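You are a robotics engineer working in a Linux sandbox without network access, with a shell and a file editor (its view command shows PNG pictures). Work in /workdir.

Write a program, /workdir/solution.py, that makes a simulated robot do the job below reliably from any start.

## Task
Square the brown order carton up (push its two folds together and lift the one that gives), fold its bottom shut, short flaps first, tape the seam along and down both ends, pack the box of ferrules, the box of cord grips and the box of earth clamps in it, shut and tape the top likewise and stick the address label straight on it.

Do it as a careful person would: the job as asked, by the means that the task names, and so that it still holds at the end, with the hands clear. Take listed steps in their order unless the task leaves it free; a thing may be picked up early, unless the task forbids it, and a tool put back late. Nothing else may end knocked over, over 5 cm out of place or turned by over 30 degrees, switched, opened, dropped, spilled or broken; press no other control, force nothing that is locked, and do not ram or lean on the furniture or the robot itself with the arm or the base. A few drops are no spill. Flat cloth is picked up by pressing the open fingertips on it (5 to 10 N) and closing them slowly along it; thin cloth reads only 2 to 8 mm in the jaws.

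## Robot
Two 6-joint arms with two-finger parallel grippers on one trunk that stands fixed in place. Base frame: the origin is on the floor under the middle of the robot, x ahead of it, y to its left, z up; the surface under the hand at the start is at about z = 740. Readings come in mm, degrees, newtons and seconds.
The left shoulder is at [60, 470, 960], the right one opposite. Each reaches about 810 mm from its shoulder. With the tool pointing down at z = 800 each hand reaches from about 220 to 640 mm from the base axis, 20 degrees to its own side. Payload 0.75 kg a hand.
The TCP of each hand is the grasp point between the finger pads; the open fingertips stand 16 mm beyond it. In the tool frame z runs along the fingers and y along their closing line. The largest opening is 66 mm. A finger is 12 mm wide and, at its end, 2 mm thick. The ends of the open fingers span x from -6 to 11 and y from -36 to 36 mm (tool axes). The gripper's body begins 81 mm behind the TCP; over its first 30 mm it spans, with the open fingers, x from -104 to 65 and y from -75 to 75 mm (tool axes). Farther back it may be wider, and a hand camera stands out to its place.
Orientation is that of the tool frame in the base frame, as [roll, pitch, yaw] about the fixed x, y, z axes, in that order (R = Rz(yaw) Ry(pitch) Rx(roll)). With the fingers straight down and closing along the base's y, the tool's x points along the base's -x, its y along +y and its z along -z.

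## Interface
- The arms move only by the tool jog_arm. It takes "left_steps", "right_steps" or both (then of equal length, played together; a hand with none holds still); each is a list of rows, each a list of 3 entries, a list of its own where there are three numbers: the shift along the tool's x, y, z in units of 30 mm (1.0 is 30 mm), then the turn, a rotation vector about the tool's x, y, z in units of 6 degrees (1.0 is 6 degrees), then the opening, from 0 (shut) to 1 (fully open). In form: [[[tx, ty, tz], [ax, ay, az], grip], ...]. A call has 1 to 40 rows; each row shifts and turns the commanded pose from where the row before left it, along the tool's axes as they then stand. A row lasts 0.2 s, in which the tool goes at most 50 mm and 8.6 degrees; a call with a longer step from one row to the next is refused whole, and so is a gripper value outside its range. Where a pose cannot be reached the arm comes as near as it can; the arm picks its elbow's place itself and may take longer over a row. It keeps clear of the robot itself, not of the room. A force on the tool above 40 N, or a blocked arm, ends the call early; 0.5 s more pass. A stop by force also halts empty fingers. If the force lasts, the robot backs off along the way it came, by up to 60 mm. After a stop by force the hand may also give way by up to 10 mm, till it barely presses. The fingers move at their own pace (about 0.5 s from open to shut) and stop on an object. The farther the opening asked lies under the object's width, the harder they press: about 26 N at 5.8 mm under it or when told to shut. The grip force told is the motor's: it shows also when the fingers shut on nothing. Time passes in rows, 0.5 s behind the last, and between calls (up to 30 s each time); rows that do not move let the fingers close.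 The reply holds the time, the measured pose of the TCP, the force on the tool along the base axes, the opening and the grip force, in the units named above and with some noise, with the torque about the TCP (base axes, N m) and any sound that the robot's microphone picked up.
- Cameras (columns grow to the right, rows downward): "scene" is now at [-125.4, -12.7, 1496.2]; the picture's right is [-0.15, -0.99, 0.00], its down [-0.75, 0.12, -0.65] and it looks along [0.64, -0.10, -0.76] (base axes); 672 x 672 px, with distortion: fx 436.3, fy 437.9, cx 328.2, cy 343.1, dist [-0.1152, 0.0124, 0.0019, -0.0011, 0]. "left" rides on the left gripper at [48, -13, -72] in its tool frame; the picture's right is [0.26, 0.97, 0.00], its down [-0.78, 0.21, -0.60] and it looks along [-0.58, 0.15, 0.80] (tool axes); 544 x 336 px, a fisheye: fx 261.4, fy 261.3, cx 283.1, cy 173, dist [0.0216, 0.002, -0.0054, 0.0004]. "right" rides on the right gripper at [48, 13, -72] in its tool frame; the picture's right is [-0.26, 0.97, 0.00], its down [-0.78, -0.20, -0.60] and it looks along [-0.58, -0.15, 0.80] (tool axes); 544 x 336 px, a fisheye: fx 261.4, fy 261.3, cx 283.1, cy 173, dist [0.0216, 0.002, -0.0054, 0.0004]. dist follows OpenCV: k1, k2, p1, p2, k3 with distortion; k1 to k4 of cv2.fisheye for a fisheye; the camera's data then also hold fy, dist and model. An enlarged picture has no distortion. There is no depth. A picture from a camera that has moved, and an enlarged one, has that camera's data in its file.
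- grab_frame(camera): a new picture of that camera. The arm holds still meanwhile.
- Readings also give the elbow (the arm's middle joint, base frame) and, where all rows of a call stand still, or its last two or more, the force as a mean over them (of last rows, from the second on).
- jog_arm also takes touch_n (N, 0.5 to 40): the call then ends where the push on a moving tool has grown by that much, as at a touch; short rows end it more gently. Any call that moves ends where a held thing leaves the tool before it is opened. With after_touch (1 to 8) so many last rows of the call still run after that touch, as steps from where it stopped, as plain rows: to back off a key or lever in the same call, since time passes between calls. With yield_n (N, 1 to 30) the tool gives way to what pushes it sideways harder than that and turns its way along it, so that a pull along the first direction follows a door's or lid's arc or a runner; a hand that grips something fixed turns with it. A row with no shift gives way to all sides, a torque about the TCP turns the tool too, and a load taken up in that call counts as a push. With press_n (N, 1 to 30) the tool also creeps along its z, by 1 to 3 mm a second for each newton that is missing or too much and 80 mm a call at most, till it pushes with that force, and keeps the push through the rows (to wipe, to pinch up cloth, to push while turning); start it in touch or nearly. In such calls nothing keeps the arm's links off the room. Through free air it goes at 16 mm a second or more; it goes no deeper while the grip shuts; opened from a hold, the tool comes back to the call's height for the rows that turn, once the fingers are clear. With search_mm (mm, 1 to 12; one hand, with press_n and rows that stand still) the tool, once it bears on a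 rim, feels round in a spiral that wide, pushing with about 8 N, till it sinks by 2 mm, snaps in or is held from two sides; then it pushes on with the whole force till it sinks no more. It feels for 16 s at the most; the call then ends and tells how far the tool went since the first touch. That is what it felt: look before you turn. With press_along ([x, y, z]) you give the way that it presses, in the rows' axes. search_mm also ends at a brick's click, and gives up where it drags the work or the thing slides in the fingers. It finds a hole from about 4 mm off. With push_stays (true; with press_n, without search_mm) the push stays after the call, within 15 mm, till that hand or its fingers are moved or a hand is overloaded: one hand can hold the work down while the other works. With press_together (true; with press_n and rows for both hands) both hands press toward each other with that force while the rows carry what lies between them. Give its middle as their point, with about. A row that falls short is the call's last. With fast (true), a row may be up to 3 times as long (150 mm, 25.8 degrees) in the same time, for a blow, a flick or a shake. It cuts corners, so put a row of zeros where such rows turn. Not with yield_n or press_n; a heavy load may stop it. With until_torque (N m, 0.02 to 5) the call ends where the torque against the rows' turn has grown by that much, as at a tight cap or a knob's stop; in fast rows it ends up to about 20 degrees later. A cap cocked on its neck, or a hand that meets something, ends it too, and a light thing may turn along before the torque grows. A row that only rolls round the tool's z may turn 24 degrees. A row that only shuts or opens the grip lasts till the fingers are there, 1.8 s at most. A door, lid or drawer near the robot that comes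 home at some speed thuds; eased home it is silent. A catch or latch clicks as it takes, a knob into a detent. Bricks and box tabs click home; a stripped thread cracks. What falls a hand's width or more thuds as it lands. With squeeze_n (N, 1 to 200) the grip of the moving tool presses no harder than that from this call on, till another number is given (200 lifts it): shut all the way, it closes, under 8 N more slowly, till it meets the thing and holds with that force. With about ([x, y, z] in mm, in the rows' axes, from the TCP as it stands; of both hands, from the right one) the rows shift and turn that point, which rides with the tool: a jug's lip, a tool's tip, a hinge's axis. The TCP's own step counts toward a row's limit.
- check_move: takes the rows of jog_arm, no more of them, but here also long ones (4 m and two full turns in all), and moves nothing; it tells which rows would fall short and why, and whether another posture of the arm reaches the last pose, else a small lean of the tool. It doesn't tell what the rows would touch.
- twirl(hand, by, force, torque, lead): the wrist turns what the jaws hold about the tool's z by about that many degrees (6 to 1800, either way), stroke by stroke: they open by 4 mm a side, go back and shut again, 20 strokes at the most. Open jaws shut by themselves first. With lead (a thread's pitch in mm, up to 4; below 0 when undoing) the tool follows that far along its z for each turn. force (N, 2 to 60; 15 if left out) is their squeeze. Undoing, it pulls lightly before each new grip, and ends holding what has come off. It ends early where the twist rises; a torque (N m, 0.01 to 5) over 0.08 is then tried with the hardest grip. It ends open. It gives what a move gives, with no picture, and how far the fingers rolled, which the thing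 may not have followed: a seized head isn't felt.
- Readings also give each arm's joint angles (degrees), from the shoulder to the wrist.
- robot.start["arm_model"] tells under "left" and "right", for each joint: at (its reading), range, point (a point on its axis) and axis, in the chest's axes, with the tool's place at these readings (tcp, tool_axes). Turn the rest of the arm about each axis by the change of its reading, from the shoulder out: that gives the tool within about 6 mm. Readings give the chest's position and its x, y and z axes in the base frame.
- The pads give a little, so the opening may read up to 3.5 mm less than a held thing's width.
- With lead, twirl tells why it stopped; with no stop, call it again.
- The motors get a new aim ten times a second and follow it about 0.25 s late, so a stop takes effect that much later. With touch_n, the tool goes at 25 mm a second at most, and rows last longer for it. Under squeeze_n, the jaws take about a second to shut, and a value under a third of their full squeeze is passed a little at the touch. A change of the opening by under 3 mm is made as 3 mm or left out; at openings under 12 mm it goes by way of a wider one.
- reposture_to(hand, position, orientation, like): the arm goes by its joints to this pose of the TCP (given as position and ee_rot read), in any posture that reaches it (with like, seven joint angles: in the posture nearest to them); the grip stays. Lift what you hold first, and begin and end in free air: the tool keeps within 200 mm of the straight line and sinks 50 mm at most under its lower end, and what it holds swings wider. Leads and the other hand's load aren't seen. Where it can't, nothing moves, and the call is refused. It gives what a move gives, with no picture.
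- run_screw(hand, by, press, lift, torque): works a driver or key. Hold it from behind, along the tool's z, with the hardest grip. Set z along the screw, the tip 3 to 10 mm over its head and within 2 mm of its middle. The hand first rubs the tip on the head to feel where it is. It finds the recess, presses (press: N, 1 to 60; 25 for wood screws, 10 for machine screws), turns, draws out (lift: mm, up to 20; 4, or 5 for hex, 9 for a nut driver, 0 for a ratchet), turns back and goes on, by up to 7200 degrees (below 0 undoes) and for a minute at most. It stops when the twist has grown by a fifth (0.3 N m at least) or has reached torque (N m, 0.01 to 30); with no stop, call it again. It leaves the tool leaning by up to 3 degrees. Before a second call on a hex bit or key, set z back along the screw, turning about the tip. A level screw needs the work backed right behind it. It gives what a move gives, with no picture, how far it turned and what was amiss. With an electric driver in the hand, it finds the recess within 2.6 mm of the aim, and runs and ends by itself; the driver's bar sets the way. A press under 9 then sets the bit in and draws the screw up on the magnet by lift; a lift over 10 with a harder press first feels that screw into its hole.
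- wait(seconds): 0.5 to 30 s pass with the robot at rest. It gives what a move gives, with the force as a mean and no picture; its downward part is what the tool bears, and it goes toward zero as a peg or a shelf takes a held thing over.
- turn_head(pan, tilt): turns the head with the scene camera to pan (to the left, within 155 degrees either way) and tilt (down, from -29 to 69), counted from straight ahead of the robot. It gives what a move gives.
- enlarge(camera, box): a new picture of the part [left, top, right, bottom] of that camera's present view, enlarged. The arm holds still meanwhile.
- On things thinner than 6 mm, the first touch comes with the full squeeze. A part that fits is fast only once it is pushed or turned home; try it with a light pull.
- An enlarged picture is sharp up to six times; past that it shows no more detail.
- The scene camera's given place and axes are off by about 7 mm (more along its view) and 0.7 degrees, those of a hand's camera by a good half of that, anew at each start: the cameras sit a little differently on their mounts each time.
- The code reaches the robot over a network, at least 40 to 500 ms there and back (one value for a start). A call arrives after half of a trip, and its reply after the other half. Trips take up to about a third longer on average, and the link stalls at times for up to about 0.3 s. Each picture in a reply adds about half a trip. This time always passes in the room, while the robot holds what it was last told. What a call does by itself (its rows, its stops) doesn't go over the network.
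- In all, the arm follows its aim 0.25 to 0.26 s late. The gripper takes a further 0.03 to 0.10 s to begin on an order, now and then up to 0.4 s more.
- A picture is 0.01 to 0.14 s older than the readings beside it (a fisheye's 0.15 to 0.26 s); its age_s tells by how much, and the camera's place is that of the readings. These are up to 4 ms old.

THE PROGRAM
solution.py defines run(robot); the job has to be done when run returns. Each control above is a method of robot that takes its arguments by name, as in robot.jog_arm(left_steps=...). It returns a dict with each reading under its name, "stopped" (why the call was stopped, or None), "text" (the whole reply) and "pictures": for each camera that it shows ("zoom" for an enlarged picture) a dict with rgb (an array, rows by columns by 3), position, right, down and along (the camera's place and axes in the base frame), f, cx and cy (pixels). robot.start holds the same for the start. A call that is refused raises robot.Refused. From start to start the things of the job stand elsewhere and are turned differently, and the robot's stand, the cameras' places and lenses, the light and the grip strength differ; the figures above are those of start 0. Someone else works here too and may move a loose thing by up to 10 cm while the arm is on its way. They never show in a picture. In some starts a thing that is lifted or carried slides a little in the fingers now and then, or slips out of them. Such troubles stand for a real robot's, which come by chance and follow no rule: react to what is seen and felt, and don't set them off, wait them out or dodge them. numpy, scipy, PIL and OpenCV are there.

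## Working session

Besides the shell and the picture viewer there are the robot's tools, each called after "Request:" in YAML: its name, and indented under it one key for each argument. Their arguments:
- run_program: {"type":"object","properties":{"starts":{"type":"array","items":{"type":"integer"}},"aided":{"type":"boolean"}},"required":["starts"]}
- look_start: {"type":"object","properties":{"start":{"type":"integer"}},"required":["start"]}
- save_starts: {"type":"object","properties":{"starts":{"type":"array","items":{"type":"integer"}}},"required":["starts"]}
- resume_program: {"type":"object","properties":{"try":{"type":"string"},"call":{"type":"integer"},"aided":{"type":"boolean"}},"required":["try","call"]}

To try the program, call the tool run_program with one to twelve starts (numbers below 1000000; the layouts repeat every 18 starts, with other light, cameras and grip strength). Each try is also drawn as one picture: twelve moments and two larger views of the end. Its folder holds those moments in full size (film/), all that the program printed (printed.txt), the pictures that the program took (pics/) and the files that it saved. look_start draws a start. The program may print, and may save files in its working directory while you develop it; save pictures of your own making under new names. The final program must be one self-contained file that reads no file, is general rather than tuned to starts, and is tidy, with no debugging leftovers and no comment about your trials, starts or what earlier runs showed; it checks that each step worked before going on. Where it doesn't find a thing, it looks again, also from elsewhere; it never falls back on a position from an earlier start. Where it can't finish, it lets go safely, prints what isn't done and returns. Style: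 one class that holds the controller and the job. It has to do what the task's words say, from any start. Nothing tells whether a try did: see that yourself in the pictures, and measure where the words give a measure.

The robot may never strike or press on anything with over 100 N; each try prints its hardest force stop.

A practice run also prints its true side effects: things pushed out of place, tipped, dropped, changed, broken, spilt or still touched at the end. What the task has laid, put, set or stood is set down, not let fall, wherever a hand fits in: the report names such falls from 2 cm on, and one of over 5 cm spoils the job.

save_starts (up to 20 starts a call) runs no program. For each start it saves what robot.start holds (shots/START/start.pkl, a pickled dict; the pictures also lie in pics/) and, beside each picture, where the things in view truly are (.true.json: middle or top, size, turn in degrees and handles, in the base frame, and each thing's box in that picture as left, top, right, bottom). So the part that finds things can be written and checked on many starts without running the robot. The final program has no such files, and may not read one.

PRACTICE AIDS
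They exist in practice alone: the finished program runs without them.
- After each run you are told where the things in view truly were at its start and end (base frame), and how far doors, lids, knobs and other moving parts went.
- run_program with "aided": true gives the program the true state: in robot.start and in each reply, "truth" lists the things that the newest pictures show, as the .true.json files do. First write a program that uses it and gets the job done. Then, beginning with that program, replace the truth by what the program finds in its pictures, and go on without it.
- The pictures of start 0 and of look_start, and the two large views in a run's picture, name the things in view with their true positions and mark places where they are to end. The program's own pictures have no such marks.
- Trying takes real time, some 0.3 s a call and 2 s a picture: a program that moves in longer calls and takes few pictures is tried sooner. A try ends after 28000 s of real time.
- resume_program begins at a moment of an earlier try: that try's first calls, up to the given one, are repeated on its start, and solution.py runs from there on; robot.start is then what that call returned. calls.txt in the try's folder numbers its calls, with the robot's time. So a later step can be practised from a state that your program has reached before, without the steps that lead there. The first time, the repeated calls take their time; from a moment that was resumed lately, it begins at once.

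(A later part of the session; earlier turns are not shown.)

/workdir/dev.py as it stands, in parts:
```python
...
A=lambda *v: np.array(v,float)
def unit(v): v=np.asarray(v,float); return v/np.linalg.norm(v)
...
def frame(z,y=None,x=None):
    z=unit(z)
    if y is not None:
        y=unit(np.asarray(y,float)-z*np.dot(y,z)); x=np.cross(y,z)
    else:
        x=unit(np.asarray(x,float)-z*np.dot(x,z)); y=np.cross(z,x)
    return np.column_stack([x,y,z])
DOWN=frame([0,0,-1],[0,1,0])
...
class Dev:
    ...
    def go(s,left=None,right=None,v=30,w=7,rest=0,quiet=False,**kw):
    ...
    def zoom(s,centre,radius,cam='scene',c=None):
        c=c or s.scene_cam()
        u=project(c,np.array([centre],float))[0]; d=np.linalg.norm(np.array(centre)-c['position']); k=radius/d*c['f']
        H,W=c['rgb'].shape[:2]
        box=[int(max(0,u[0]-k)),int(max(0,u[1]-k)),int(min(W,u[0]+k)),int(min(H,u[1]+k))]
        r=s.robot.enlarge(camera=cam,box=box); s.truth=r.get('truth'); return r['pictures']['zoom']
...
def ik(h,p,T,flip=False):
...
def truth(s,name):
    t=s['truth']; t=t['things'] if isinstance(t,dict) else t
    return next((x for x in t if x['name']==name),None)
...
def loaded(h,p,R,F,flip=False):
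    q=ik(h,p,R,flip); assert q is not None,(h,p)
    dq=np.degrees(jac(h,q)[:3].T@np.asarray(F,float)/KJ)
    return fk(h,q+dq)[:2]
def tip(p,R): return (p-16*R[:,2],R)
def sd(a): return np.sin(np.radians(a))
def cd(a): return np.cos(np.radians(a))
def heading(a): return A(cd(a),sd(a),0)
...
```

```bash
cd /workdir; cat $(ls -d runs/* | tail -1)/printed.txt | grep -v touch | cut -c1-200
```

```text
state restored
t19 L p [337.1  25.9 759.8] err [ 0.5 -1.   4. ] [ 0.4  0.7 -0.2] F [-3.2  6.2 11.6] w 0.0 15.4 q [ 53  41  92  24  32 126]
y15 739.1048872807115
h 1 contact [ 348.4 -330.7  741.2] left [339.9  22.6 745. ]
t32 R p [ 345.1 -324.   762. ] err [  2.8 -26.5  -9.6] [-1.4  1.1 -3. ] F [ -1.1 -16.3  -5.8] w 0.0 17.3 q [ 18  21 131  33  29 -14]
t32 L p [350.   37.8 759.8] err [13.4 10.9  4. ] [1.  1.4 1.8] F [-0.8  8.7  6.8] w 0.0 15.4 q [ 51  41  92  24  33 127]
   C theta 2.1 ([351.0, -78.0, 743.0], -90.0, 1) {}
x28 747.7993380579948
h 0 contact [ 349.5 -330.1  747.3] left [341.4  24.1 745.5]
t51 R p [ 332.1 -302.8  774.6] err [-2.7 -2.3 -1.2] [0.1 0.1 0.6] F [ 1.2  1.3 -6.5] w 0.0 17.9 q [ 13  22 133  56  38  47]
t51 L p [340.5  29.7 760.2] err [3.9 2.8 4.4] [0.6 1.  0.3] F [ 0.6 -1.3  0.9] w 0.0 14.9 q [ 53  41  92  24  33 126]
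   C theta 2.0 ([347.0, -86.0, 742.0], -87.0, 0) {}
h 2 contact [ 346.4 -303.   751.1] left [340.5  23.9 745.2]
t62 R p [ 329.6 -276.5  779.4] err [-3.6 -3.7 -1.9] [-0.5  0.7  0.5] F [ 1.   1.3 -6.8] w 0.0 17.9 q [ 18  21 132  57  37  52]
t62 L p [340.5  29.7 760.1] err [3.9 2.8 4.3] [0.6 1.  0.3] F [-0.2  0.4 -0.3] w 0.0 15.4 q [ 53  41  92  24  33 126]
   C theta 2.0 ([347.0, -86.0, 742.0], -87.0, 0) {}
h 4 contact [ 343.9 -275.4  751.8] left [340.5  23.9 745.3]
t72 R p [ 327.3 -248.7  781.3] err [-4.3 -4.8 -2.8] [-0.4  0.6  0.5] F [-0.5 -0.6 -5.5] w 0.0 17.7 q [ 23  21 130  59  35  54]
t72 L p [340.5  29.6 760.2] err [3.9 2.7 4.4] [0.6 1.  0.3] F [-0.2 -0.1  0.7] w 0.0 15.7 q [ 53  41  92  24  33 126]
   C theta 2.0 ([347.0, -86.0, 742.0], -87.0, 0) {}
h 6 contact [ 342.6 -247.8  754.9] left [340.5  23.8 745.3]
t83 R p [ 325.7 -220.2  785. ] err [-4.8 -5.6 -4.3] [-0.4  0.3  0.6] F [ 0.7  0.1 -6.6] w 0.0 17.2 q [ 28  22 128  60  33  58]
t83 L p [340.5  29.6 760.2] err [3.9 2.7 4.4] [0.6 1.  0.4] F [ 0.2 -0.1 -0.1] w 0.0 15.3 q [ 53  41  92  24  33 126]
   C theta 2.0 ([347.0, -86.0, 742.0], -87.0, 0) {}
y40 754.4434569220593
h 2 contact [ 343.2 -221.   759.5] left [340.4  23.7 745.4]
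t101 R p [ 325.9 -195.5  790.1] err [-1.4 -4.5 -3.4] [-0.5  0.4  0.1] F [-0.2 -0.3 -5. ] w 0.0 17.3 q [ 26  25 128  78  41 -50]
t101 L p [340.4  29.5 760.3] err [3.8 2.6 4.5] [0.5 1.  0.4] F [-0.3 -0.1  0.3] w 0.0 15.2 q [ 53  41  92  24  33 126]
   C theta 2.0 ([347.0, -86.0, 742.0], -87.0, 0) {}
h 4 contact [ 344.3 -193.7  756.8] left [340.4  23.6 745.4]
t112 R p [ 325.7 -165.9  787.8] err [-1.7 -4.6 -5.2] [-0.9  0.3 -0. ] F [-0.2 -0.2 -6.6] w 0.0 17.2 q [ 31  27 125  81  39 -48]
t112 L p [340.4  29.5 760.3] err [3.8 2.6 4.5] [0.5 1.  0.4] F [-0.4  0.5  0.9] w 0.0 15.3 q [ 53  41  92  24  33 126]
   C theta 2.0 ([347.0, -86.0, 742.0], -87.0, 0) {}
h 6 contact [ 342.2 -167.1  764.1] left [340.4  23.5 745.4]
t123 R p [ 320.7 -138.5  796.8] err [-3.  -5.2 -5.7] [-1.   0.4  0.1] F [-0.5  0.2 -5.1] w 0.0 17.5 q [ 35  27 123  81  37 -43]
t123 L p [340.4  29.4 760.3] err [3.8 2.5 4.5] [0.5 1.  0.4] F [ 1.2 -0.4  0.7] w 0.0 15.4 q [ 53  41  92  25  33 126]
   C theta 2.0 ([347.0, -87.0, 742.0], -87.0, 0) {}
h 8 contact [ 341.5 -139.7  760.9] left [340.4  23.5 745.5]
t134 R p [ 318.4 -109.7  793. ] err [-2.6 -5.8 -8.6] [-1.2  0.2  0.1] F [-0.2  0.7 -4.9] w 0.0 16.8 q [ 39  29 119  82  35 -41]
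t134 L p [340.4  29.4 760.4] err [3.8 2.5 4.6] [0.5 1.  0.3] F [-0.2 -1.2  0.5] w 0.0 15.2 q [ 53  41  92  25  33 126]
   C theta 2.0 ([347.0, -87.0, 742.0], -87.0, 0) {}
```

```bash
cd /workdir; cat > solution.py <<'E'
import sys; sys.path.insert(0,'/workdir')
from dev import *
def run(robot):
    d=Dev(robot)
    k=truth(robot.start,'brown order carton'); c=A(*k['centre']); c[2]=740; u=heading(k['yaw'])
    d.go(left=(A(330,200,1000),DOWN,0),right=tip(c+70*u+50*Z,frame(-Z,y=-u))+(1,),quiet=True)
    d.go(right=tip(c+70*u,frame(-Z,y=-u)),v=4,touch_n=4)
    z=d.cmd['right'][0][2]-6; p=d.cmd['right'][0].copy(); p[2]=z
    d.go(right=[(p,None),(A(318,-205,z),DOWN)],v=8,w=2,rest=2)
    d.go(right=(A(335,-230,z+70),DOWN,0),quiet=True)
    d.zoom(A(350,-170,760),260); th,k,T=d.carton()
    c=A(*k['centre']); c[2]=740; u=heading(k['yaw']); n=np.cross(Z,u)
    Lf=c-100*u; Rf=c+240*u
    RLx=lambda t: frame(u*sd(t)-Z*cd(t),x=u)
    RRy=lambda t: frame(-u*sd(t)-Z*cd(t),x=-n)
    RL=RLx(22); RR=RRy(15)
    d.goq(left=tip(Lf-22*u+90*Z,RL),right=tip(Rf+22*u+90*Z,RR),quiet=True)
    d.go(left=tip(Lf-22*u+25*Z,RL),right=tip(Rf+22*u+25*Z,RR),rest=1,quiet=True)
    for h,p,R in (('left',Lf-22*u,RL),('right',Rf+22*u,RR)):
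        d.go(**{h:tip(p-10*Z,R)},v=3,touch_n=4)
    zl,zr=d.tipat('left')[2],d.tipat('right')[2]
    pl=Lf+2*u; pl[2]=zl-4; pr=Rf-6*u; pr[2]=zr+1
    d.go(left=tip(pl,RL),right=tip(pr,RR),v=4,rest=3)
    d.zoom(A(350,-170,760),260); d.carton()
    pl=d.tipat('left'); pr=d.tipat('right')
    for P,h in ((10,0),(18,0),(24,3),(28,6),(32,10),(36,14)):
        d.go(left=loaded('left',*tip(pl,RL),P*u-3*Z),right=loaded('right',*tip(pr+h*Z,RR),-P*u),v=4,rest=3)
        d.zoom(A(350,-170,760),260); th,_,_=d.carton()
        if th>12 or d.r['stopped']: break
E
```

```text
(no output)
```

Request:
run_program:
  starts: [3]
  aided: true

```text
start 3: the program ran to its end; ended at 38 s after 20 calls; force stops 1, the hardest at 40 N; side effects: oc carton right is still touched; oc carton left is still touched; picture: runs/032_start3/film.png
truly, at the start (base frame, mm): brown order carton middle [385.0, -100.0, 742.0], turned -75.0 degrees; box of ferrules middle [299.0, 115.0, 765.0], turned -87.0 degrees; brown order carton inside top [337.0, -113.0, 813.0], turned -75.0 degrees; box of cord grips middle [391.0, 115.0, 766.0], turned -94.0 degrees; box of earth clamps middle [483.0, 115.0, 764.0], turned -88.0 degrees; address label middle [470.0, 266.0, 815.0], turned -87.0 degrees; order tray middle [391.0, 115.0, 745.0], turned -90.0 degrees; brown order carton left bottom flap middle [293.0, -93.0, 748.0], turned to 0.0 degrees (shut 90.0, open 0.0); brown order carton front bottom flap middle [297.0, -124.0, 742.0], turned to 0.0 degrees (shut 90.0, open 0.0); brown order carton left wall middle [377.0, -71.0, 748.0], turned to 2.0 degrees (shut 90.0, open 0.0); label feeder middle [503.0, 268.0, 777.0], turned -87.0 degrees; brown order carton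 left top flap middle [462.0, -48.0, 748.0], turned to 0.0 degrees (shut 90.0, open 0.0); brown order carton back bottom flap middle [333.0, -259.0, 751.0], turned to 0.0 degrees (shut 90.0, open 0.0); brown order carton front top flap middle [473.0, -76.0, 742.0], turned to 0.0 degrees (shut 90.0, open 0.0); brown order carton back wall middle [421.0, -235.0, 751.0], turned to 178.0 degrees (shut 90.0, open 0.0); brown order carton back top flap middle [510.0, -211.0, 751.0], turned to 0.0 degrees (shut 90.0, open 0.0)
truly, at the end (base frame, mm): brown order carton middle [343.0, -146.0, 745.0], turned -94.0 degrees; box of ferrules middle [299.0, 115.0, 765.0], turned -87.0 degrees; brown order carton inside top [294.0, -145.0, 816.0], turned -94.0 degrees; box of cord grips middle [391.0, 115.0, 766.0], turned -94.0 degrees; box of earth clamps middle [483.0, 115.0, 764.0], turned -88.0 degrees; address label middle [470.0, 266.0, 815.0], turned -87.0 degrees; brown order carton right wall middle [330.0, -316.0, 742.0], turned to 2.0 degrees (shut 90.0, open 0.0); brown order carton left wall middle [346.0, -117.0, 752.0], turned to 2.0 degrees (shut 90.0, open 0.0); brown order carton back wall middle [332.0, -286.0, 749.0], turned to 178.0 degrees (shut 90.0, open 0.0); brown order carton right bottom flap middle [243.0, -309.0, 742.0], turned to 0.0 degrees (shut 90.0, open 0.0); brown order carton left bottom flap middle [259.0, -110.0, 752.0], turned to 0.0 degrees (shut 90.0, open 0.0); brown order carton left top flap middle [433.0, -123.0, 752.0], turned to 0.0 degrees (shut 90.0, open 0.0); brown order carton back bottom flap middle [241.0, -279.0, 749.0], turned to 0.0 degrees (shut 90.0, open 0.0); brown order carton back top flap middle [423.0, -293.0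, 749.0], turned to 0.0 degrees (shut 90.0, open 0.0); brown order carton front bottom flap middle [252.0, -139.0, 745.0], turned to 0.1 degrees (shut 90.0, open 0.0); brown order carton front top flap middle [434.0, -153.0, 745.0], turned to 0.3 degrees (shut 90.0, open 0.0)
truly, parts that move: brown order carton left bottom flap turns from 90 (shut) to 0 (open) degrees: 0 at the start, 0 to 0 on the way, 0 at the end; brown order carton front bottom flap turns from 90 (shut) to 0 (open) degrees: 0 at the start, 0 to 0.1 on the way, 0.1 at the end; brown order carton left wall turns from 90 (shut) to 0 (open) degrees: 2 at the start, 2 to 3.5 on the way, 2 at the end; brown order carton left top flap turns from 90 (shut) to 0 (open) degrees: 0 at the start, 0 to 0 on the way, 0 at the end; brown order carton back bottom flap turns from 90 (shut) to 0 (open) degrees: 0 at the start, 0 to 0 on the way, 0 at the end; brown order carton front top flap turns from 90 (shut) to 0 (open) degrees: 0 at the start, 0 to 0.3 on the way, 0.3 at the end; brown order carton back wall turns from 90 (shut) to 0 (open) degrees: 178 at the start, 176.5 to 178 on the way, 178 at the end; brown order carton back top flap turns from 90 (shut) to 0 (open) degrees: 0 at the start, 0 to 0 on the way, 0 at the end
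   ! stopped in row 13 (right hand): touch
t6 R p [ 403.5 -165.2  767.2] err [0. 0. 0.] [0. 0. 0.] F [-0.5  0.7  0.5] w 65.7 0.1 q [42 38 93  0 49 26]
t10 R p [ 326.2 -202.5  767.1] err [8.2 2.5 5.9] [ 0.5 -0.7  0.2] F [8.2 5.5 6.2] w 65.7 0.0 q [ 45  27 115   0  38  45]
   C theta 2.0 ([324.0, -140.0, 742.0], -90.0, 0) {}
   ! stopped in row 9 (left hand): touch
t20 L p [325.  -12.1 760.1] err [0. 0. 0.] [0. 0. 0.] F [ 0.1 -0.2  0.2] w 0.0 15.2 q [ 57  44  84  21  35 131]
   ! stopped in row 12 (right hand): touch
t24 R p [ 324.7 -403.7  754.5] err [0. 0. 0.] [0. 0. 0.] F [-0.3  0.6  2.7] w 0.0 17.4 q [  3  19 140  38  26 -32]
t27 L p [331.1 -25.6 760. ] err [ 7.1 10.4  4. ] [1.2 0.5 1. ] F [-7.3 19.6 11.5] w 0.0 15.3 q [ 57  47  79  18  38 136]
t27 R p [ 323.2 -390.6  754.7] err [ -0.8 -12.5  -0.8] [-0.1  0.1 -0.8] F [ -2.4 -12.5   3.6] w 0.0 17.3 q [  6  18 139  37  25 -27]
   C theta 2.0 ([329.0, -142.0, 742.0], -91.0, 0) {}
t30 L p [337.8 -25.5 760.5] err [20.  18.3 -6.6] [2.4 0.3 2.3] F [ 0.  11.9  1.1] w 0.0 15.7 q [ 57  47  79  18  37 135]
t30 R p [ 321.9 -390.3  755. ] err [  1.2 -11.2  -1. ] [-0.6 -0.3 -0.4] F [-0.7 -9.9  0.2] w 0.0 17.1 q [  6  18 139  37  26 -29]
   C theta 2.0 ([333.0, -142.0, 742.0], -92.0, 0) {}
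t33 L p [340.2 -26.4 760.8] err [ 32.   34.9 -17.6] [3.8 1.  3.4] F [-1.4 21.4  0.9] w 0.0 15.4 q [ 57  47  79  19  36 134]
t33 R p [ 321.7 -390.8  755.1] err [  3.4 -20.9  -2. ] [-1.1 -0.4 -1.9] F [ -0.6 -19.7   2.3] w 0.0 17.3 q [  6  18 139  37  26 -29]
   C theta 2.0 ([335.0, -143.0, 743.0], -92.0, 0) {}
t36 L p [346.1 -27.4 763.9] err [ 45.7  46.8 -23.2] [5.  1.3 5.2] F [-3.5 35.5  1.2] w 0.0 15.5 q [ 56  47  78  19  36 135]
t36 R p [ 322.3 -391.6  755.5] err [  5.9 -28.6  -5.5] [-1.4 -0.5 -3.5] F [  1.1 -25.4  -3.8] w 0.0 17.8 q [  6  18 139  37  26 -28]
   C theta 3.5 ([340.0, -145.0, 744.0], -93.0, 1) {}
   ! stops so far: 1, the hardest at 40 N | stopped in row 5 (left hand): the force on the tool passed its limit at 40 N (the readings are from after the stop); the commanded pose is now the measured one
t38 L p [350.9 -28.4 766.2] err [0. 0. 0.] [0. 0. 0.] F [ 1.7 -2.1 -0.6] w 0.0 0.0 q [ 56  47  77  18  36 135]
t38 R p [ 321.5 -392.8  757.7] err [0. 0. 0.] [0. 0. 0.] F [-1.1 -0.7  0.4] w 0.0 17.7 q [  5  18 139  36  26 -26]
   C theta 2.0 ([343.0, -146.0, 745.0], -94.0, 2) {}
```

```bash
cd /workdir; cat $(ls -d runs/* | tail -1)/printed.txt | head -16| cut -c1-200
```

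```text
   ! stopped in row 13 (right hand): touch
t6 R p [ 403.5 -165.2  767.2] err [0. 0. 0.] [0. 0. 0.] F [-0.5  0.7  0.5] w 65.7 0.1 q [42 38 93  0 49 26]
t10 R p [ 326.2 -202.5  767.1] err [8.2 2.5 5.9] [ 0.5 -0.7  0.2] F [8.2 5.5 6.2] w 65.7 0.0 q [ 45  27 115   0  38  45]
   C theta 2.0 ([324.0, -140.0, 742.0], -90.0, 0) {}
   ! stopped in row 9 (left hand): touch
t20 L p [325.  -12.1 760.1] err [0. 0. 0.] [0. 0. 0.] F [ 0.1 -0.2  0.2] w 0.0 15.2 q [ 57  44  84  21  35 131]
   ! stopped in row 12 (right hand): touch
t24 R p [ 324.7 -403.7  754.5] err [0. 0. 0.] [0. 0. 0.] F [-0.3  0.6  2.7] w 0.0 17.4 q [  3  19 140  38  26 -32]
t27 L p [331.1 -25.6 760. ] err [ 7.1 10.4  4. ] [1.2 0.5 1. ] F [-7.3 19.6 11.5] w 0.0 15.3 q [ 57  47  79  18  38 136]
t27 R p [ 323.2 -390.6  754.7] err [ -0.8 -12.5  -0.8] [-0.1  0.1 -0.8] F [ -2.4 -12.5   3.6] w 0.0 17.3 q [  6  18 139  37  25 -27]
   C theta 2.0 ([329.0, -142.0, 742.0], -91.0, 0) {}
t30 L p [337.8 -25.5 760.5] err [20.  18.3 -6.6] [2.4 0.3 2.3] F [ 0.  11.9  1.1] w 0.0 15.7 q [ 57  47  79  18  37 135]
t30 R p [ 321.9 -390.3  755. ] err [  1.2 -11.2  -1. ] [-0.6 -0.3 -0.4] F [-0.7 -9.9  0.2] w 0.0 17.1 q [  6  18 139  37  26 -29]
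   C theta 2.0 ([333.0, -142.0, 742.0], -92.0, 0) {}
t33 L p [340.2 -26.4 760.8] err [ 32.   34.9 -17.6] [3.8 1.  3.4] F [-1.4 21.4  0.9] w 0.0 15.4 q [ 57  47  79  19  36 134]
t33 R p [ 321.7 -390.8  755.1] err [  3.4 -20.9  -2. ] [-1.1 -0.4 -1.9] F [ -0.6 -19.7   2.3] w 0.0 17.3 q [  6  18 139  37  26 -29]
```

```bash
cd /workdir; cat > solution.py <<'E'
import sys; sys.path.insert(0,'/workdir')
from dev import *
def run(robot):
    d=Dev(robot)
    c=A(324,-140,740); u=heading(-90); n=np.cross(Z,u)
    Lf=c-100*u; Rf=c+240*u
    RLx=lambda t: frame(u*sd(t)-Z*cd(t),x=u)
    RRy=lambda t: frame(-u*sd(t)-Z*cd(t),x=-n)
    RL=RLx(22); RR=RRy(15)
    pl=d.tipat('left'); pr=d.tipat('right'); pl[0]=324; pr[0]=324
    def step(th,P,Pl,tl=22):
        r=pr+140*((cd(th)-1)*u+(sd(th)-sd(2))*Z); e=unit(r-pl)
        d.go(left=loaded('left',*tip(pl,RLx(tl)),Pl*e-4*Z),right=loaded('right',*tip(r,RR),-P*e),v=5,rest=3)
        d.zoom(A(350,-200,800),260); return d.carton()[0]
    for a in ((2,14,12),(8,16,13),(10,22,16),(12,27,18),(20,27,18),(30,22,15),(45,14,11,26),(60,10,8,30),(75,8,7,36),(85,8,6,38)):
        step(*a)
        if d.r['stopped']: break
E
```

```text
(no output)
```

```bash
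cd /workdir; cat runs/032_start3/calls.txt | tr '\n' ';'
```

```text
1 2.7 s jog_arm;2 6.3 s jog_arm;3 10.1 s jog_arm;4 11.5 s jog_arm;5 11.8 s grab_frame;6 12.3 s enlarge;7 16.2 s jog_arm;8 17.8 s jog_arm;9 20.4 s jog_arm;10 24.0 s jog_arm;11 26.8 s jog_arm;12 27.2 s enlarge;13 29.5 s jog_arm;14 29.8 s enlarge;15 32.6 s jog_arm;16 33.0 s enlarge;17 35.5 s jog_arm;18 35.9 s enlarge;19 37.8 s jog_arm;20 38.1 s enlarge;
```

Request:
resume_program:
  try: "032_start3"
  call: 11
  aided: true

```text
start 3: the program ran to its end; ended at 49 s after 17 calls; force stops 0; side effects: oc carton is still touched; oc carton left is still touched; oc carton right is still touched; picture: runs/033_start3/film.png
truly, at the start (base frame, mm): brown order carton middle [385.0, -100.0, 742.0], turned -75.0 degrees; box of ferrules middle [299.0, 115.0, 765.0], turned -87.0 degrees; brown order carton inside top [337.0, -113.0, 813.0], turned -75.0 degrees; box of cord grips middle [391.0, 115.0, 766.0], turned -94.0 degrees; box of earth clamps middle [483.0, 115.0, 764.0], turned -88.0 degrees; address label middle [470.0, 266.0, 815.0], turned -87.0 degrees; order tray middle [391.0, 115.0, 745.0], turned -90.0 degrees; brown order carton left bottom flap middle [293.0, -93.0, 748.0], turned to 0.0 degrees (shut 90.0, open 0.0); brown order carton front bottom flap middle [297.0, -124.0, 742.0], turned to 0.0 degrees (shut 90.0, open 0.0); brown order carton left wall middle [377.0, -71.0, 748.0], turned to 2.0 degrees (shut 90.0, open 0.0); label feeder middle [503.0, 268.0, 777.0], turned -87.0 degrees; brown order carton left top flap middle [462.0, -48.0, 748.0], turned to 0.0 degrees (shut 90.0, open 0.0); brown order carton back bottom flap middle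 [333.0, -259.0, 751.0], turned to 0.0 degrees (shut 90.0, open 0.0); brown order carton front top flap middle [473.0, -76.0, 742.0], turned to 0.0 degrees (shut 90.0, open 0.0); brown order carton back wall middle [421.0, -235.0, 751.0], turned to 178.0 degrees (shut 90.0, open 0.0); brown order carton back top flap middle [510.0, -211.0, 751.0], turned to 0.0 degrees (shut 90.0, open 0.0)
truly, at the end (base frame, mm): brown order carton middle [341.0, -127.0, 775.0], turned -91.0 degrees; box of ferrules middle [299.0, 115.0, 765.0], turned -87.0 degrees; brown order carton inside top [293.0, -104.0, 844.0], turned -91.0 degrees; box of cord grips middle [391.0, 115.0, 766.0], turned -94.0 degrees; box of earth clamps middle [483.0, 115.0, 764.0], turned -88.0 degrees; address label middle [470.0, 266.0, 815.0], turned -87.0 degrees; brown order carton right wall middle [337.0, -288.0, 830.0], turned to 2.0 degrees (shut 90.0, open 0.0); brown order carton left wall middle [341.0, -97.0, 771.0], turned to 2.0 degrees (shut 90.0, open 0.0); brown order carton back wall middle [338.0, -257.0, 826.0], turned to 178.0 degrees (shut 90.0, open 0.0); brown order carton right bottom flap middle [250.0, -285.0, 832.0], turned to 0.0 degrees (shut 90.0, open 0.0); brown order carton left bottom flap middle [254.0, -94.0, 774.0], turned to 0.0 degrees (shut 90.0, open 0.0); brown order carton left top flap middle [429.0, -99.0, 769.0], turned to -0.1 degrees (shut 90.0, open 0.0); brown order carton back bottom flap middle [247.0, -255.0, 829.0], turned to 0.0 degrees (shut 90.0, open 0.0); order tray middle [391.0, 115.0, 745.0], turned -90.0 degrees; brown order carton front bottom flap middle [249.0, -124.0, 777.0], turned to 0.1 degrees (shut 90.0, open 0.0); brown order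 carton back top flap middle [429.0, -260.0, 824.0], turned to 0.0 degrees (shut 90.0, open 0.0)
truly, parts that move: brown order carton left bottom flap turns from 90 (shut) to 0 (open) degrees: 0 at the start, 0 to 0 on the way, 0 at the end; brown order carton front bottom flap turns from 90 (shut) to 0 (open) degrees: 0 at the start, 0 to 0.1 on the way, 0.1 at the end; brown order carton left wall turns from 90 (shut) to 0 (open) degrees: 2 at the start, 2 to 2 on the way, 2 at the end; brown order carton left top flap turns from 90 (shut) to 0 (open) degrees: 0 at the start, -0.1 to 0 on the way, -0.1 at the end; brown order carton back bottom flap turns from 90 (shut) to 0 (open) degrees: 0 at the start, 0 to 0 on the way, 0 at the end; brown order carton front top flap turns from 90 (shut) to 0 (open) degrees: 0 at the start, 0 to 0.5 on the way, 0.5 at the end; brown order carton back wall turns from 90 (shut) to 0 (open) degrees: 178 at the start, 178 to 178 on the way, 178 at the end; brown order carton back top flap turns from 90 (shut) to 0 (open) degrees: 0 at the start, 0 to 0 on the way, 0 at the end
0.0 15.7 q [ 57  47  80  19  36 135]
t29 R p [ 322.3 -390.3  755. ] err [  1.9 -16.   -1.7] [-1.  -0.3 -1.1] F [ -3.7 -15.7   1.2] w 0.0 17.0 q [  6  18 139  36  26 -28]
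   C theta 2.0 ([332.0, -143.0, 742.0], -91.0, 0) {}
t32 L p [335.4 -25.7 760.1] err [27.9 23.4 -9.9] [2.5 0.5 3.4] F [3.8 9.3 2.8] w 0.0 15.4 q [ 57  47  80  19  36 135]
t32 R p [ 321.7 -389.6  766. ] err [  1.9 -18.8  -5.4] [-1.1  0.  -1.6] F [  1.  -16.6  -5.7] w 0.0 16.8 q [  6  16 139  33  28 -24]
   C theta 2.0 ([332.0, -143.0, 745.0], -92.0, 2) {}
t35 L p [335.6 -25.4 760.2] err [ 31.3  30.5 -14.6] [3.4 0.9 3.5] F [ 2.  17.2  2.2] w 0.0 15.5 q [ 57  47  80  19  36 135]
t35 R p [ 320.7 -388.7  771. ] err [  2.8 -25.5  -5.9] [-1.3  0.1 -2.2] F [  1.  -21.8  -5.4] w 0.0 17.3 q [  6  15 139  32  29 -24]
   C theta 2.0 ([331.0, -142.0, 747.0], -92.0, 3) {}
t37 L p [340.2 -22.9 760.3] err [ 38.1  37.7 -18.1] [4.  1.  4.2] F [ 1.7 20.9  0.9] w 0.0 15.2 q [ 57  47  80  19  36 134]
t37 R p [ 319.8 -385.5  776.2] err [  3.6 -28.9  -6.1] [-1.4  0.2 -3.5] F [ -0.1 -24.1  -3.5] w 0.0 17.7 q [  7  14 139  32  30 -22]
   C theta 2.0 ([335.0, -140.0, 748.0], -93.0, 4) {}
t40 L p [340.4 -22.8 760.3] err [ 37.5  39.  -20.1] [4.2 1.2 4.3] F [-0.5 23.8  0.6] w 0.0 15.6 q [ 56  47  80  19  36 135]
t40 R p [ 320.3 -383.4  793.7] err [  4.2 -32.2  -7.2] [-1.5  0.  -3.3] F [ -1.3 -26.3  -3.2] w 0.0 17.1 q [  7  10 139  29  33 -18]
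   C theta 2.0 ([335.0, -139.0, 754.0], -93.0, 6) {}
t43 L p [340.7 -22.5 760.2] err [ 33.6  33.4 -17.2] [3.5 1.  3.8] F [ 2.2 17.8  2.2] w 0.0 15.5 q [ 56  47  80  19  36 134]
t43 R p [ 321.7 -379.3  815.4] err [  4.2 -33.   -6.8] [-1.7  0.1 -2.9] F [ -2.1 -25.6  -1.8] w 0.0 16.6 q [  8   6 138  25  37 -12]
   C theta 2.0 ([335.0, -138.0, 760.0], -93.0, 10) {}
t46 L p [342.4 -19.7 760.2] err [ 29.9  25.8 -11.4] [2.6 0.7 3.7] F [6.7 9.8 5.2] w 0.0 15.1 q [ 56  46  83  26  31 128]
t46 R p [ 325.5 -370.1  844.2] err [  6. -37.  -6.] [-2.3 -0.1 -2.6] F [ -3.  -28.6   2.1] w 0.0 17.5 q [ 11   1 136  20  42  -3]
   C theta 2.0 ([337.0, -134.0, 769.0], -92.0, 15) {}
   ! stops so far: 1 | stopped in row 8 (right hand): the arm was blocked (hand on something outside); the commanded pose is now the measured one
t49 L p [345.3 -13.8 760.6] err [0. 0. 0.] [0. 0. 0.] F [-2.5  3.4  4.2] w 0.0 15.5 q [ 54  44  87  34  28 119]
t49 R p [ 332.1 -359.2  863.7] err [0. 0. 0.] [0. 0. 0.] F [-0.9 -1.4  2.2] w 0.0 17.5 q [ 14  -1 133  18  45   4]
   C theta 2.0 ([340.0, -127.0, 775.0], -91.0, 18) {}
```

```bash
cd /workdir; cat > solution.py <<'E'
import sys; sys.path.insert(0,'/workdir')
from dev import *
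def run(robot):
    d=Dev(robot)
    def look():
        d.zoom(A(350,-200,780),260); th,k,T=d.carton()
        c=A(*k['centre']); c[2]=740; u=heading(k['yaw']); return th,c-100*u,c+240*u,u,np.cross(Z,u)
    th,Lf,Rf,u,n=look()
    RL=frame(u*sd(42)-Z*cd(42),x=-n)
    RRx=lambda t: frame(-u*sd(t)-Z*cd(t),x=-u)
    RRy=lambda t: frame(-u*sd(t)-Z*cd(t),x=-n)
    d.goq(left=tip(Lf-22*u+60*Z,RL),quiet=True)
    d.go(left=tip(Lf-22*u+20*Z,RL),rest=1,quiet=True)
    d.go(left=tip(Lf-22*u-10*Z,RL),v=3,touch_n=4); zl=d.tipat('left')[2]
    for nm,RR,hs in (('y0',RRy(0),(1,)),('x28',RRx(28),(1,3,5))):
        d.go(right=(d.cmd['right'][0]+50*Z,None),quiet=True)
        d.goq(right=tip(Rf+25*u+50*Z,RR),quiet=True)
        d.go(right=tip(Rf+25*u+20*Z,RR),rest=1,quiet=True)
        d.go(right=tip(Rf+25*u-10*Z,RR),v=3,touch_n=4,quiet=True)
        zr=d.tipat('right')[2]; print(nm,zr,zl)
        for h in hs:
            pl=Lf-6*u; pl[2]=zl-3; pr=Rf+18*u; pr[2]=zr+h
            d.go(left=tip(pl,RL),right=tip(pr,RR),v=6,rest=2,quiet=True)
            pr[2]+=zr+h-d.tipat('right')[2]
            d.go(right=tip(pr-35*u,RR),v=4,touch_n=8,quiet=True)
            pl=d.tipat('left'); pr=d.tipat('right'); print('h',h,'contact',pr-zr*Z,'left',pl-zl*Z)
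            LL=lambda P: loaded('left',*tip(pl,RL),P*u-5*Z*(1-P/40))
            d.go(left=[LL(12),LL(14),LL(22)],right=[loaded('right',*tip(pr+k*Z,RR),-P*u) for P,k in ((13,0),(16,16),(28,20))],v=6,rest=3)
            th=look()[0]
            d.go(left=[LL(12),LL(0),tip(pl-8*u-3*Z,RL)],right=[loaded('right',*tip(pr,RR),-13*u),tip(pr,RR),tip(pr+15*u,RR)],v=10,quiet=True)
            _,Lf,Rf,_,_=look()
E
python3 - <<'E'
from dev import *
u=-Y;n=X
print(ik('left',*tip(A(324,-18,740),frame(u*sd(42)-Z*cd(42),x=-n))))
print(ik('right',*tip(A(324,-400,740),frame(-u*sd(28)-Z*cd(28),x=-u))))
print(ik('right',*tip(A(324,-400,740),frame(-Z,x=-n))))
E
```

```text
[ 52.5  43.3  98.9  84.9  24.2 -24.1]
[ -6.8  22.4 138.9  54.3  35.1  33.7]
[ 14.9  17.5 137.7  -0.   24.8  14.9]
```

Request:
resume_program:
  try: "032_start3"
  call: 7
  aided: true

```text
start 3: the program ran to its end; ended at 91 s after 37 calls; force stops 0; side effects: oc good0 is still touched; picture: runs/034_start3/film.png
truly, at the start (base frame, mm): brown order carton middle [385.0, -100.0, 742.0], turned -75.0 degrees; box of ferrules middle [299.0, 115.0, 765.0], turned -87.0 degrees; brown order carton inside top [337.0, -113.0, 813.0], turned -75.0 degrees; box of cord grips middle [391.0, 115.0, 766.0], turned -94.0 degrees; box of earth clamps middle [483.0, 115.0, 764.0], turned -88.0 degrees; address label middle [470.0, 266.0, 815.0], turned -87.0 degrees; order tray middle [391.0, 115.0, 745.0], turned -90.0 degrees; brown order carton left bottom flap middle [293.0, -93.0, 748.0], turned to 0.0 degrees (shut 90.0, open 0.0); brown order carton front bottom flap middle [297.0, -124.0, 742.0], turned to 0.0 degrees (shut 90.0, open 0.0); brown order carton left wall middle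 [377.0, -71.0, 748.0], turned to 2.0 degrees (shut 90.0, open 0.0); label feeder middle [503.0, 268.0, 777.0], turned -87.0 degrees; brown order carton left top flap middle [462.0, -48.0, 748.0], turned to 0.0 degrees (shut 90.0, open 0.0); brown order carton back bottom flap middle [333.0, -259.0, 751.0], turned to 0.0 degrees (shut 90.0, open 0.0); brown order carton front top flap middle [473.0, -76.0, 742.0], turned to 0.0 degrees (shut 90.0, open 0.0); brown order carton back wall middle [421.0, -235.0, 751.0], turned to 178.0 degrees (shut 90.0, open 0.0); brown order carton back top flap middle [510.0, -211.0, 751.0], turned to 0.0 degrees (shut 90.0, open 0.0)
truly, at the end (base frame, mm): brown order carton middle [337.0, -72.0, 742.0], turned -94.0 degrees; box of ferrules middle [301.0, 119.0, 765.0], turned -86.0 degrees; brown order carton inside top [288.0, -68.0, 813.0], turned -94.0 degrees; box of cord grips middle [391.0, 115.0, 766.0], turned -94.0 degrees; box of earth clamps middle [483.0, 115.0, 764.0], turned -88.0 degrees; address label middle [470.0, 266.0, 815.0], turned -87.0 degrees; brown order carton left wall middle [339.0, -41.0, 748.0], turned to 2.0 degrees (shut 90.0, open 0.0); brown order carton left bottom flap middle [252.0, -35.0, 748.0], turned to 0.0 degrees (shut 90.0, open 0.0); brown order carton back wall middle [327.0, -211.0, 751.0], turned to 178.0 degrees (shut 90.0, open 0.0); brown order carton front bottom flap middle [246.0, -65.0, 742.0], turned to 0.1 degrees (shut 90.0, open 0.0); order tray middle [391.0, 115.0, 745.0], turned -90.0 degrees; brown order carton back top flap middle [418.0, -218.0, 751.0], turned to 0.0 degrees (shut 90.0, open 0.0); brown order carton left top flap middle [427.0, -48.0, 748.0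], turned to 0.0 degrees (shut 90.0, open 0.0); brown order carton back bottom flap middle [236.0, -204.0, 751.0], turned to 0.0 degrees (shut 90.0, open 0.0); brown order carton front top flap middle [428.0, -78.0, 742.0], turned to 0.1 degrees (shut 90.0, open 0.0); green tape gun middle [511.0, -467.0, 769.0], turned 3.0 degrees
truly, parts that move: brown order carton left bottom flap turns from 90 (shut) to 0 (open) degrees: 0 at the start, 0 to 0 on the way, 0 at the end; brown order carton front bottom flap turns from 90 (shut) to 0 (open) degrees: 0 at the start, 0 to 0.1 on the way, 0.1 at the end; brown order carton left wall turns from 90 (shut) to 0 (open) degrees: 2 at the start, 2 to 2 on the way, 2 at the end; brown order carton left top flap turns from 90 (shut) to 0 (open) degrees: 0 at the start, 0 to 0 on the way, 0 at the end; brown order carton back bottom flap turns from 90 (shut) to 0 (open) degrees: 0 at the start, 0 to 0 on the way, 0 at the end; brown order carton front top flap turns from 90 (shut) to 0 (open) degrees: 0 at the start, 0 to 0.1 on the way, 0.1 at the end; brown order carton back wall turns from 90 (shut) to 0 (open) degrees: 178 at the start, 178 to 178 on the way, 178 at the end; brown order carton back top flap turns from 90 (shut) to 0 (open) degrees: 0 at the start, 0 to 0 on the way, 0 at the end
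state restored
   C theta 2.0 ([324.0, -140.0, 742.0], -90.0, 0) {}
   ! stopped in row 2 (left hand): touch
t25 L p [330.   -9.5 786. ] err [0. 0. 0.] [0. 0. 0.] F [-1.1  0.6  4.8] w 0.0 14.9 q [ 52  39  99  78  25 -14]
   ! stopped in row 10 (right hand): touch
y0 740.0006092274101 774.3047741597907
h 1 contact [ 321.8 -364.9    1.8] left [324.  -32.8  -0.5]
t40 L p [292.  -55.5 801.4] err [-2.3  3.7 -6.6] [ 0.8  0.3 -0. ] F [-1.4  1.7 -1.7] w 0.0 15.2 q [ 58  40  94  74  25 -10]
t40 R p [ 327.2 -325.9  781.8] err [-5.1 -2.4 -5.6] [-0.8  1.2 -0. ] F [ 0.7 -0.1 -4.3] w 0.0 17.4 q [ 28  15 133   2  29  22]
   C theta 2.0 ([328.0, -107.0, 742.0], -90.0, 0) {}
   C theta 2.0 ([332.0, -127.0, 742.0], -92.0, 0) {}
   ! stopped in row 7 (right hand): touch
x28 745.5005192617937 774.3047741597907
h 1 contact [ 322.5 -352.1    0.6] left [328.  -27.9   1.1]
t61 L p [291.8 -56.6 805.5] err [-6.4 -2.  -3.7] [ 0.5  0.6 -0.4] F [-1.6  2.9 -1.1] w 0.0 15.6 q [58 40 94 73 26 -9]
t61 R p [ 310.9 -327.3  784.9] err [ 1.9 -1.7 -1.6] [-0.6  0.3 -0.6] F [ 0.4  0.3 -3.3] w 0.0 17.1 q [  9  16 139  56  38  46]
   C theta 2.0 ([335.0, -94.0, 742.0], -93.0, 0) {}
   C theta 2.0 ([335.0, -94.0, 742.0], -93.0, 0) {}
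h 3 contact [ 323.1 -320.4    3.3] left [330.1  -1.3  -0.8]
t74 L p [295.9 -30.5 802.5] err [-6.4 -1.7 -4.3] [ 0.6  0.9 -0.2] F [-1.7  3.2 -1.3] w 0.0 15.3 q [ 56  38  99  78  27 -17]
t74 R p [ 312.5 -296.5  787.9] err [ 0.3 -3.8 -3.5] [-0.8  0.4 -0.7] F [ 0.1  0.1 -4.3] w 0.0 17.2 q [ 16  16 138  59  35  50]
   C theta 2.0 ([337.0, -72.0, 742.0], -94.0, 0) {}
   C theta 2.0 ([337.0, -72.0, 742.0], -94.0, 0) {}
h 5 contact [ 322.6 -296.8    6.3] left [334.   19.9  -1.4]
t88 L p [301.9 -11.1 802.2] err [-5.7 -3.  -3.2] [ 0.5  0.8 -0.4] F [-1.   1.2 -1.3] w 0.0 15.6 q [ 53  36 102  81  28 -22]
t88 R p [ 312.6 -271.7  792.6] err [-0.6 -4.1 -3.8] [-1.1  0.6 -0.6] F [-0.5 -0.2 -5.7] w 0.0 18.1 q [ 21  16 136  59  34  54]
   C theta 2.0 ([337.0, -72.0, 742.0], -94.0, 0) {}
   C theta 2.0 ([337.0, -72.0, 742.0], -94.0, 0) {}
```

```bash
cd /workdir; cat $(ls -d runs/* | tail -1)/printed.txt | grep -v touch| head -14| cut -c1-200
```

```text
state restored
   C theta 2.0 ([324.0, -140.0, 742.0], -90.0, 0) {}
t25 L p [330.   -9.5 786. ] err [0. 0. 0.] [0. 0. 0.] F [-1.1  0.6  4.8] w 0.0 14.9 q [ 52  39  99  78  25 -14]
y0 740.0006092274101 774.3047741597907
h 1 contact [ 321.8 -364.9    1.8] left [324.  -32.8  -0.5]
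t40 L p [292.  -55.5 801.4] err [-2.3  3.7 -6.6] [ 0.8  0.3 -0. ] F [-1.4  1.7 -1.7] w 0.0 15.2 q [ 58  40  94  74  25 -10]
t40 R p [ 327.2 -325.9  781.8] err [-5.1 -2.4 -5.6] [-0.8  1.2 -0. ] F [ 0.7 -0.1 -4.3] w 0.0 17.4 q [ 28  15 133   2  29  22]
   C theta 2.0 ([328.0, -107.0, 742.0], -90.0, 0) {}
   C theta 2.0 ([332.0, -127.0, 742.0], -92.0, 0) {}
x28 745.5005192617937 774.3047741597907
h 1 contact [ 322.5 -352.1    0.6] left [328.  -27.9   1.1]
t61 L p [291.8 -56.6 805.5] err [-6.4 -2.  -3.7] [ 0.5  0.6 -0.4] F [-1.6  2.9 -1.1] w 0.0 15.6 q [58 40 94 73 26 -9]
t61 R p [ 310.9 -327.3  784.9] err [ 1.9 -1.7 -1.6] [-0.6  0.3 -0.6] F [ 0.4  0.3 -3.3] w 0.0 17.1 q [  9  16 139  56  38  46]
   C theta 2.0 ([335.0, -94.0, 742.0], -93.0, 0) {}
```

```bash
cd /workdir; sed -i 's/RL=frame(u\*sd(42)-Z\*cd(42),x=-n)/RL=frame(u*sd(20)-Z*cd(20),x=u)/' solution.py; grep -n "RL=" solution.py
```

```text
9:    RL=frame(u*sd(20)-Z*cd(20),x=u)
```

Request:
resume_program:
  try: "032_start3"
  call: 7
  aided: true

```text
start 3: the program ran to its end; ended at 87 s after 37 calls; force stops 0; side effects: none; picture: runs/035_start3/film.png
truly, at the start (base frame, mm): brown order carton middle [385.0, -100.0, 742.0], turned -75.0 degrees; box of ferrules middle [299.0, 115.0, 765.0], turned -87.0 degrees; brown order carton inside top [337.0, -113.0, 813.0], turned -75.0 degrees; box of cord grips middle [391.0, 115.0, 766.0], turned -94.0 degrees; box of earth clamps middle [483.0, 115.0, 764.0], turned -88.0 degrees; address label middle [470.0, 266.0, 815.0], turned -87.0 degrees; order tray middle [391.0, 115.0, 745.0], turned -90.0 degrees; brown order carton left bottom flap middle [293.0, -93.0, 748.0], turned to 0.0 degrees (shut 90.0, open 0.0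); brown order carton front bottom flap middle [297.0, -124.0, 742.0], turned to 0.0 degrees (shut 90.0, open 0.0); brown order carton left wall middle [377.0, -71.0, 748.0], turned to 2.0 degrees (shut 90.0, open 0.0); label feeder middle [503.0, 268.0, 777.0], turned -87.0 degrees; brown order carton left top flap middle [462.0, -48.0, 748.0], turned to 0.0 degrees (shut 90.0, open 0.0); brown order carton back bottom flap middle [333.0, -259.0, 751.0], turned to 0.0 degrees (shut 90.0, open 0.0); brown order carton front top flap middle [473.0, -76.0, 742.0], turned to 0.0 degrees (shut 90.0, open 0.0); brown order carton back wall middle [421.0, -235.0, 751.0], turned to 178.0 degrees (shut 90.0, open 0.0); brown order carton back top flap middle [510.0, -211.0, 751.0], turned to 0.0 degrees (shut 90.0, open 0.0)
truly, at the end (base frame, mm): brown order carton middle [326.0, -152.0, 742.0], turned -85.0 degrees; box of ferrules middle [299.0, 115.0, 765.0], turned -87.0 degrees; brown order carton inside top [277.0, -156.0, 813.0], turned -85.0 degrees; box of cord grips middle [391.0, 115.0, 766.0], turned -94.0 degrees; box of earth clamps middle [483.0, 115.0, 764.0], turned -88.0 degrees; address label middle [470.0, 266.0, 815.0], turned -87.0 degrees; brown order carton left wall middle [323.0, -122.0, 748.0], turned to 2.0 degrees (shut 90.0, open 0.0); brown order carton back wall middle [338.0, -291.0, 751.0], turned to 178.0 degrees (shut 90.0, open 0.0); brown order carton left top flap middle [411.0, -114.0, 748.0], turned to 0.0 degrees (shut 90.0, open 0.0); brown order carton left bottom flap middle [236.0, -129.0, 748.0], turned to 0.0 degrees (shut 90.0, open 0.0); brown order carton back top flap middle [429.0, -283.0, 751.0], turned to 0.0 degrees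 (shut 90.0, open 0.0); brown order carton back bottom flap middle [247.0, -299.0, 751.0], turned to 0.0 degrees (shut 90.0, open 0.0); brown order carton front top flap middle [417.0, -144.0, 742.0], turned to 0.1 degrees (shut 90.0, open 0.0); brown order carton front bottom flap middle [235.0, -160.0, 742.0], turned to 0.4 degrees (shut 90.0, open 0.0); order tray middle [391.0, 115.0, 745.0], turned -90.0 degrees; green tape gun middle [511.0, -467.0, 769.0], turned 3.0 degrees
truly, parts that move: brown order carton left bottom flap turns from 90 (shut) to 0 (open) degrees: 0 at the start, 0 to 0 on the way, 0 at the end; brown order carton front bottom flap turns from 90 (shut) to 0 (open) degrees: 0 at the start, 0 to 0.4 on the way, 0.4 at the end; brown order carton left wall turns from 90 (shut) to 0 (open) degrees: 2 at the start, 2 to 2 on the way, 2 at the end; brown order carton left top flap turns from 90 (shut) to 0 (open) degrees: 0 at the start, 0 to 0 on the way, 0 at the end; brown order carton back bottom flap turns from 90 (shut) to 0 (open) degrees: 0 at the start, 0 to 0 on the way, 0 at the end; brown order carton front top flap turns from 90 (shut) to 0 (open) degrees: 0 at the start, 0 to 0.1 on the way, 0.1 at the end; brown order carton back wall turns from 90 (shut) to 0 (open) degrees: 178 at the start, 178 to 178 on the way, 178 at the end; brown order carton back top flap turns from 90 (shut) to 0 (open) degrees: 0 at the start, 0 to 0 on the way, 0 at the end
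state restored
   C theta 2.0 ([324.0, -140.0, 742.0], -90.0, 0) {}
   ! stopped in row 7 (left hand): touch
t22 L p [325.5 -12.  759.8] err [0. 0. 0.] [0. 0. 0.] F [-0.3  0.3  1.5] w 0.0 15.1 q [ 57  45  82  18  38 135]
   ! stopped in row 10 (right hand): touch
y0 739.9004142775071 744.7183104289181
   ! stopped in row 8 (right hand): touch
h 1 contact [ 322.3 -386.4    1.1] left [325.4 -31.2   0.2]
t38 L p [336.  -24.2 762.9] err [ 37.7  47.4 -23.3] [4.9 1.4 3.9] F [-3.8 31.4 -0.9] w 0.0 15.5 q [ 57  47  79  17  38 136]
t38 R p [ 329.9 -383.5  775.8] err [ -1.8 -35.1  -8.7] [-2.2  2.1 -2.3] F [  0.  -25.5  -4.2] w 0.0 17.4 q [ 18  14 136   0  28  16]
   C theta 2.0 ([335.0, -141.0, 749.0], -90.0, 3) {}
   C theta 2.0 ([331.0, -139.0, 742.0], -89.0, 0) {}
   ! stopped in row 6 (right hand): touch
x28 747.9128987579285 744.7183104289181
   ! stopped in row 9 (right hand): touch
h 1 contact [ 338.6 -380.4    1. ] left [333.8 -29.9   2.9]
t58 L p [308.4 -59.9 779.6] err [ 3.1 10.8 -8.8] [1.7 0.5 0.2] F [ 0.6  0.2 -3.8] w 0.0 15.4 q [ 61  47  76  18  38 136]
t58 R p [ 321.5 -352.8  784.3] err [-0.4 -1.9 -3.1] [-0.2  0.3 -0.2] F [ 3.5 -0.2 -4.2] w 0.0 17.8 q [  3  18 137  51  41  45]
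   C theta 2.0 ([327.0, -150.0, 742.0], -86.0, 0) {}
   C theta 2.0 ([326.0, -152.0, 742.0], -85.0, 0) {}
h 3 contact [ 349.3 -375.9    3.4] left [323.1 -42.5   5. ]
t70 L p [299.4 -71.4 783.5] err [ 4.8 10.8 -7.5] [1.5 0.5 0.3] F [-0.1  1.  -2.9] w 0.0 15.3 q [ 63  47  74  17  38 138]
t70 R p [ 330.9 -347.6  785. ] err [-1.8 -3.3 -5. ] [-0.1  0.7 -0.1] F [ 3.6  0.2 -4.7] w 0.0 17.2 q [  4  19 134  50  42  47]
   C theta 2.0 ([326.0, -152.0, 742.0], -85.0, 0) {}
   C theta 2.0 ([326.0, -152.0, 742.0], -85.0, 0) {}
h 5 contact [ 348.3 -374.5    4.4] left [324.3 -43.4   6.4]
t83 L p [299.4 -73.6 785.2] err [ 4.   9.4 -7.1] [1.5 0.2 0. ] F [ 0.9  0.8 -3.1] w 0.0 15.2 q [ 63  47  73  17  39 138]
t83 R p [ 331.  -345.2  786.9] err [-0.8 -2.  -4.2] [-0.4  0.3 -0.2] F [ 5.1 -0.1 -5. ] w 0.0 17.5 q [  5  18 135  50  41  48]
   C theta 2.0 ([326.0, -152.0, 742.0], -85.0, 0) {}
   C theta 2.0 ([326.0, -152.0, 742.0], -85.0, 0) {}
```

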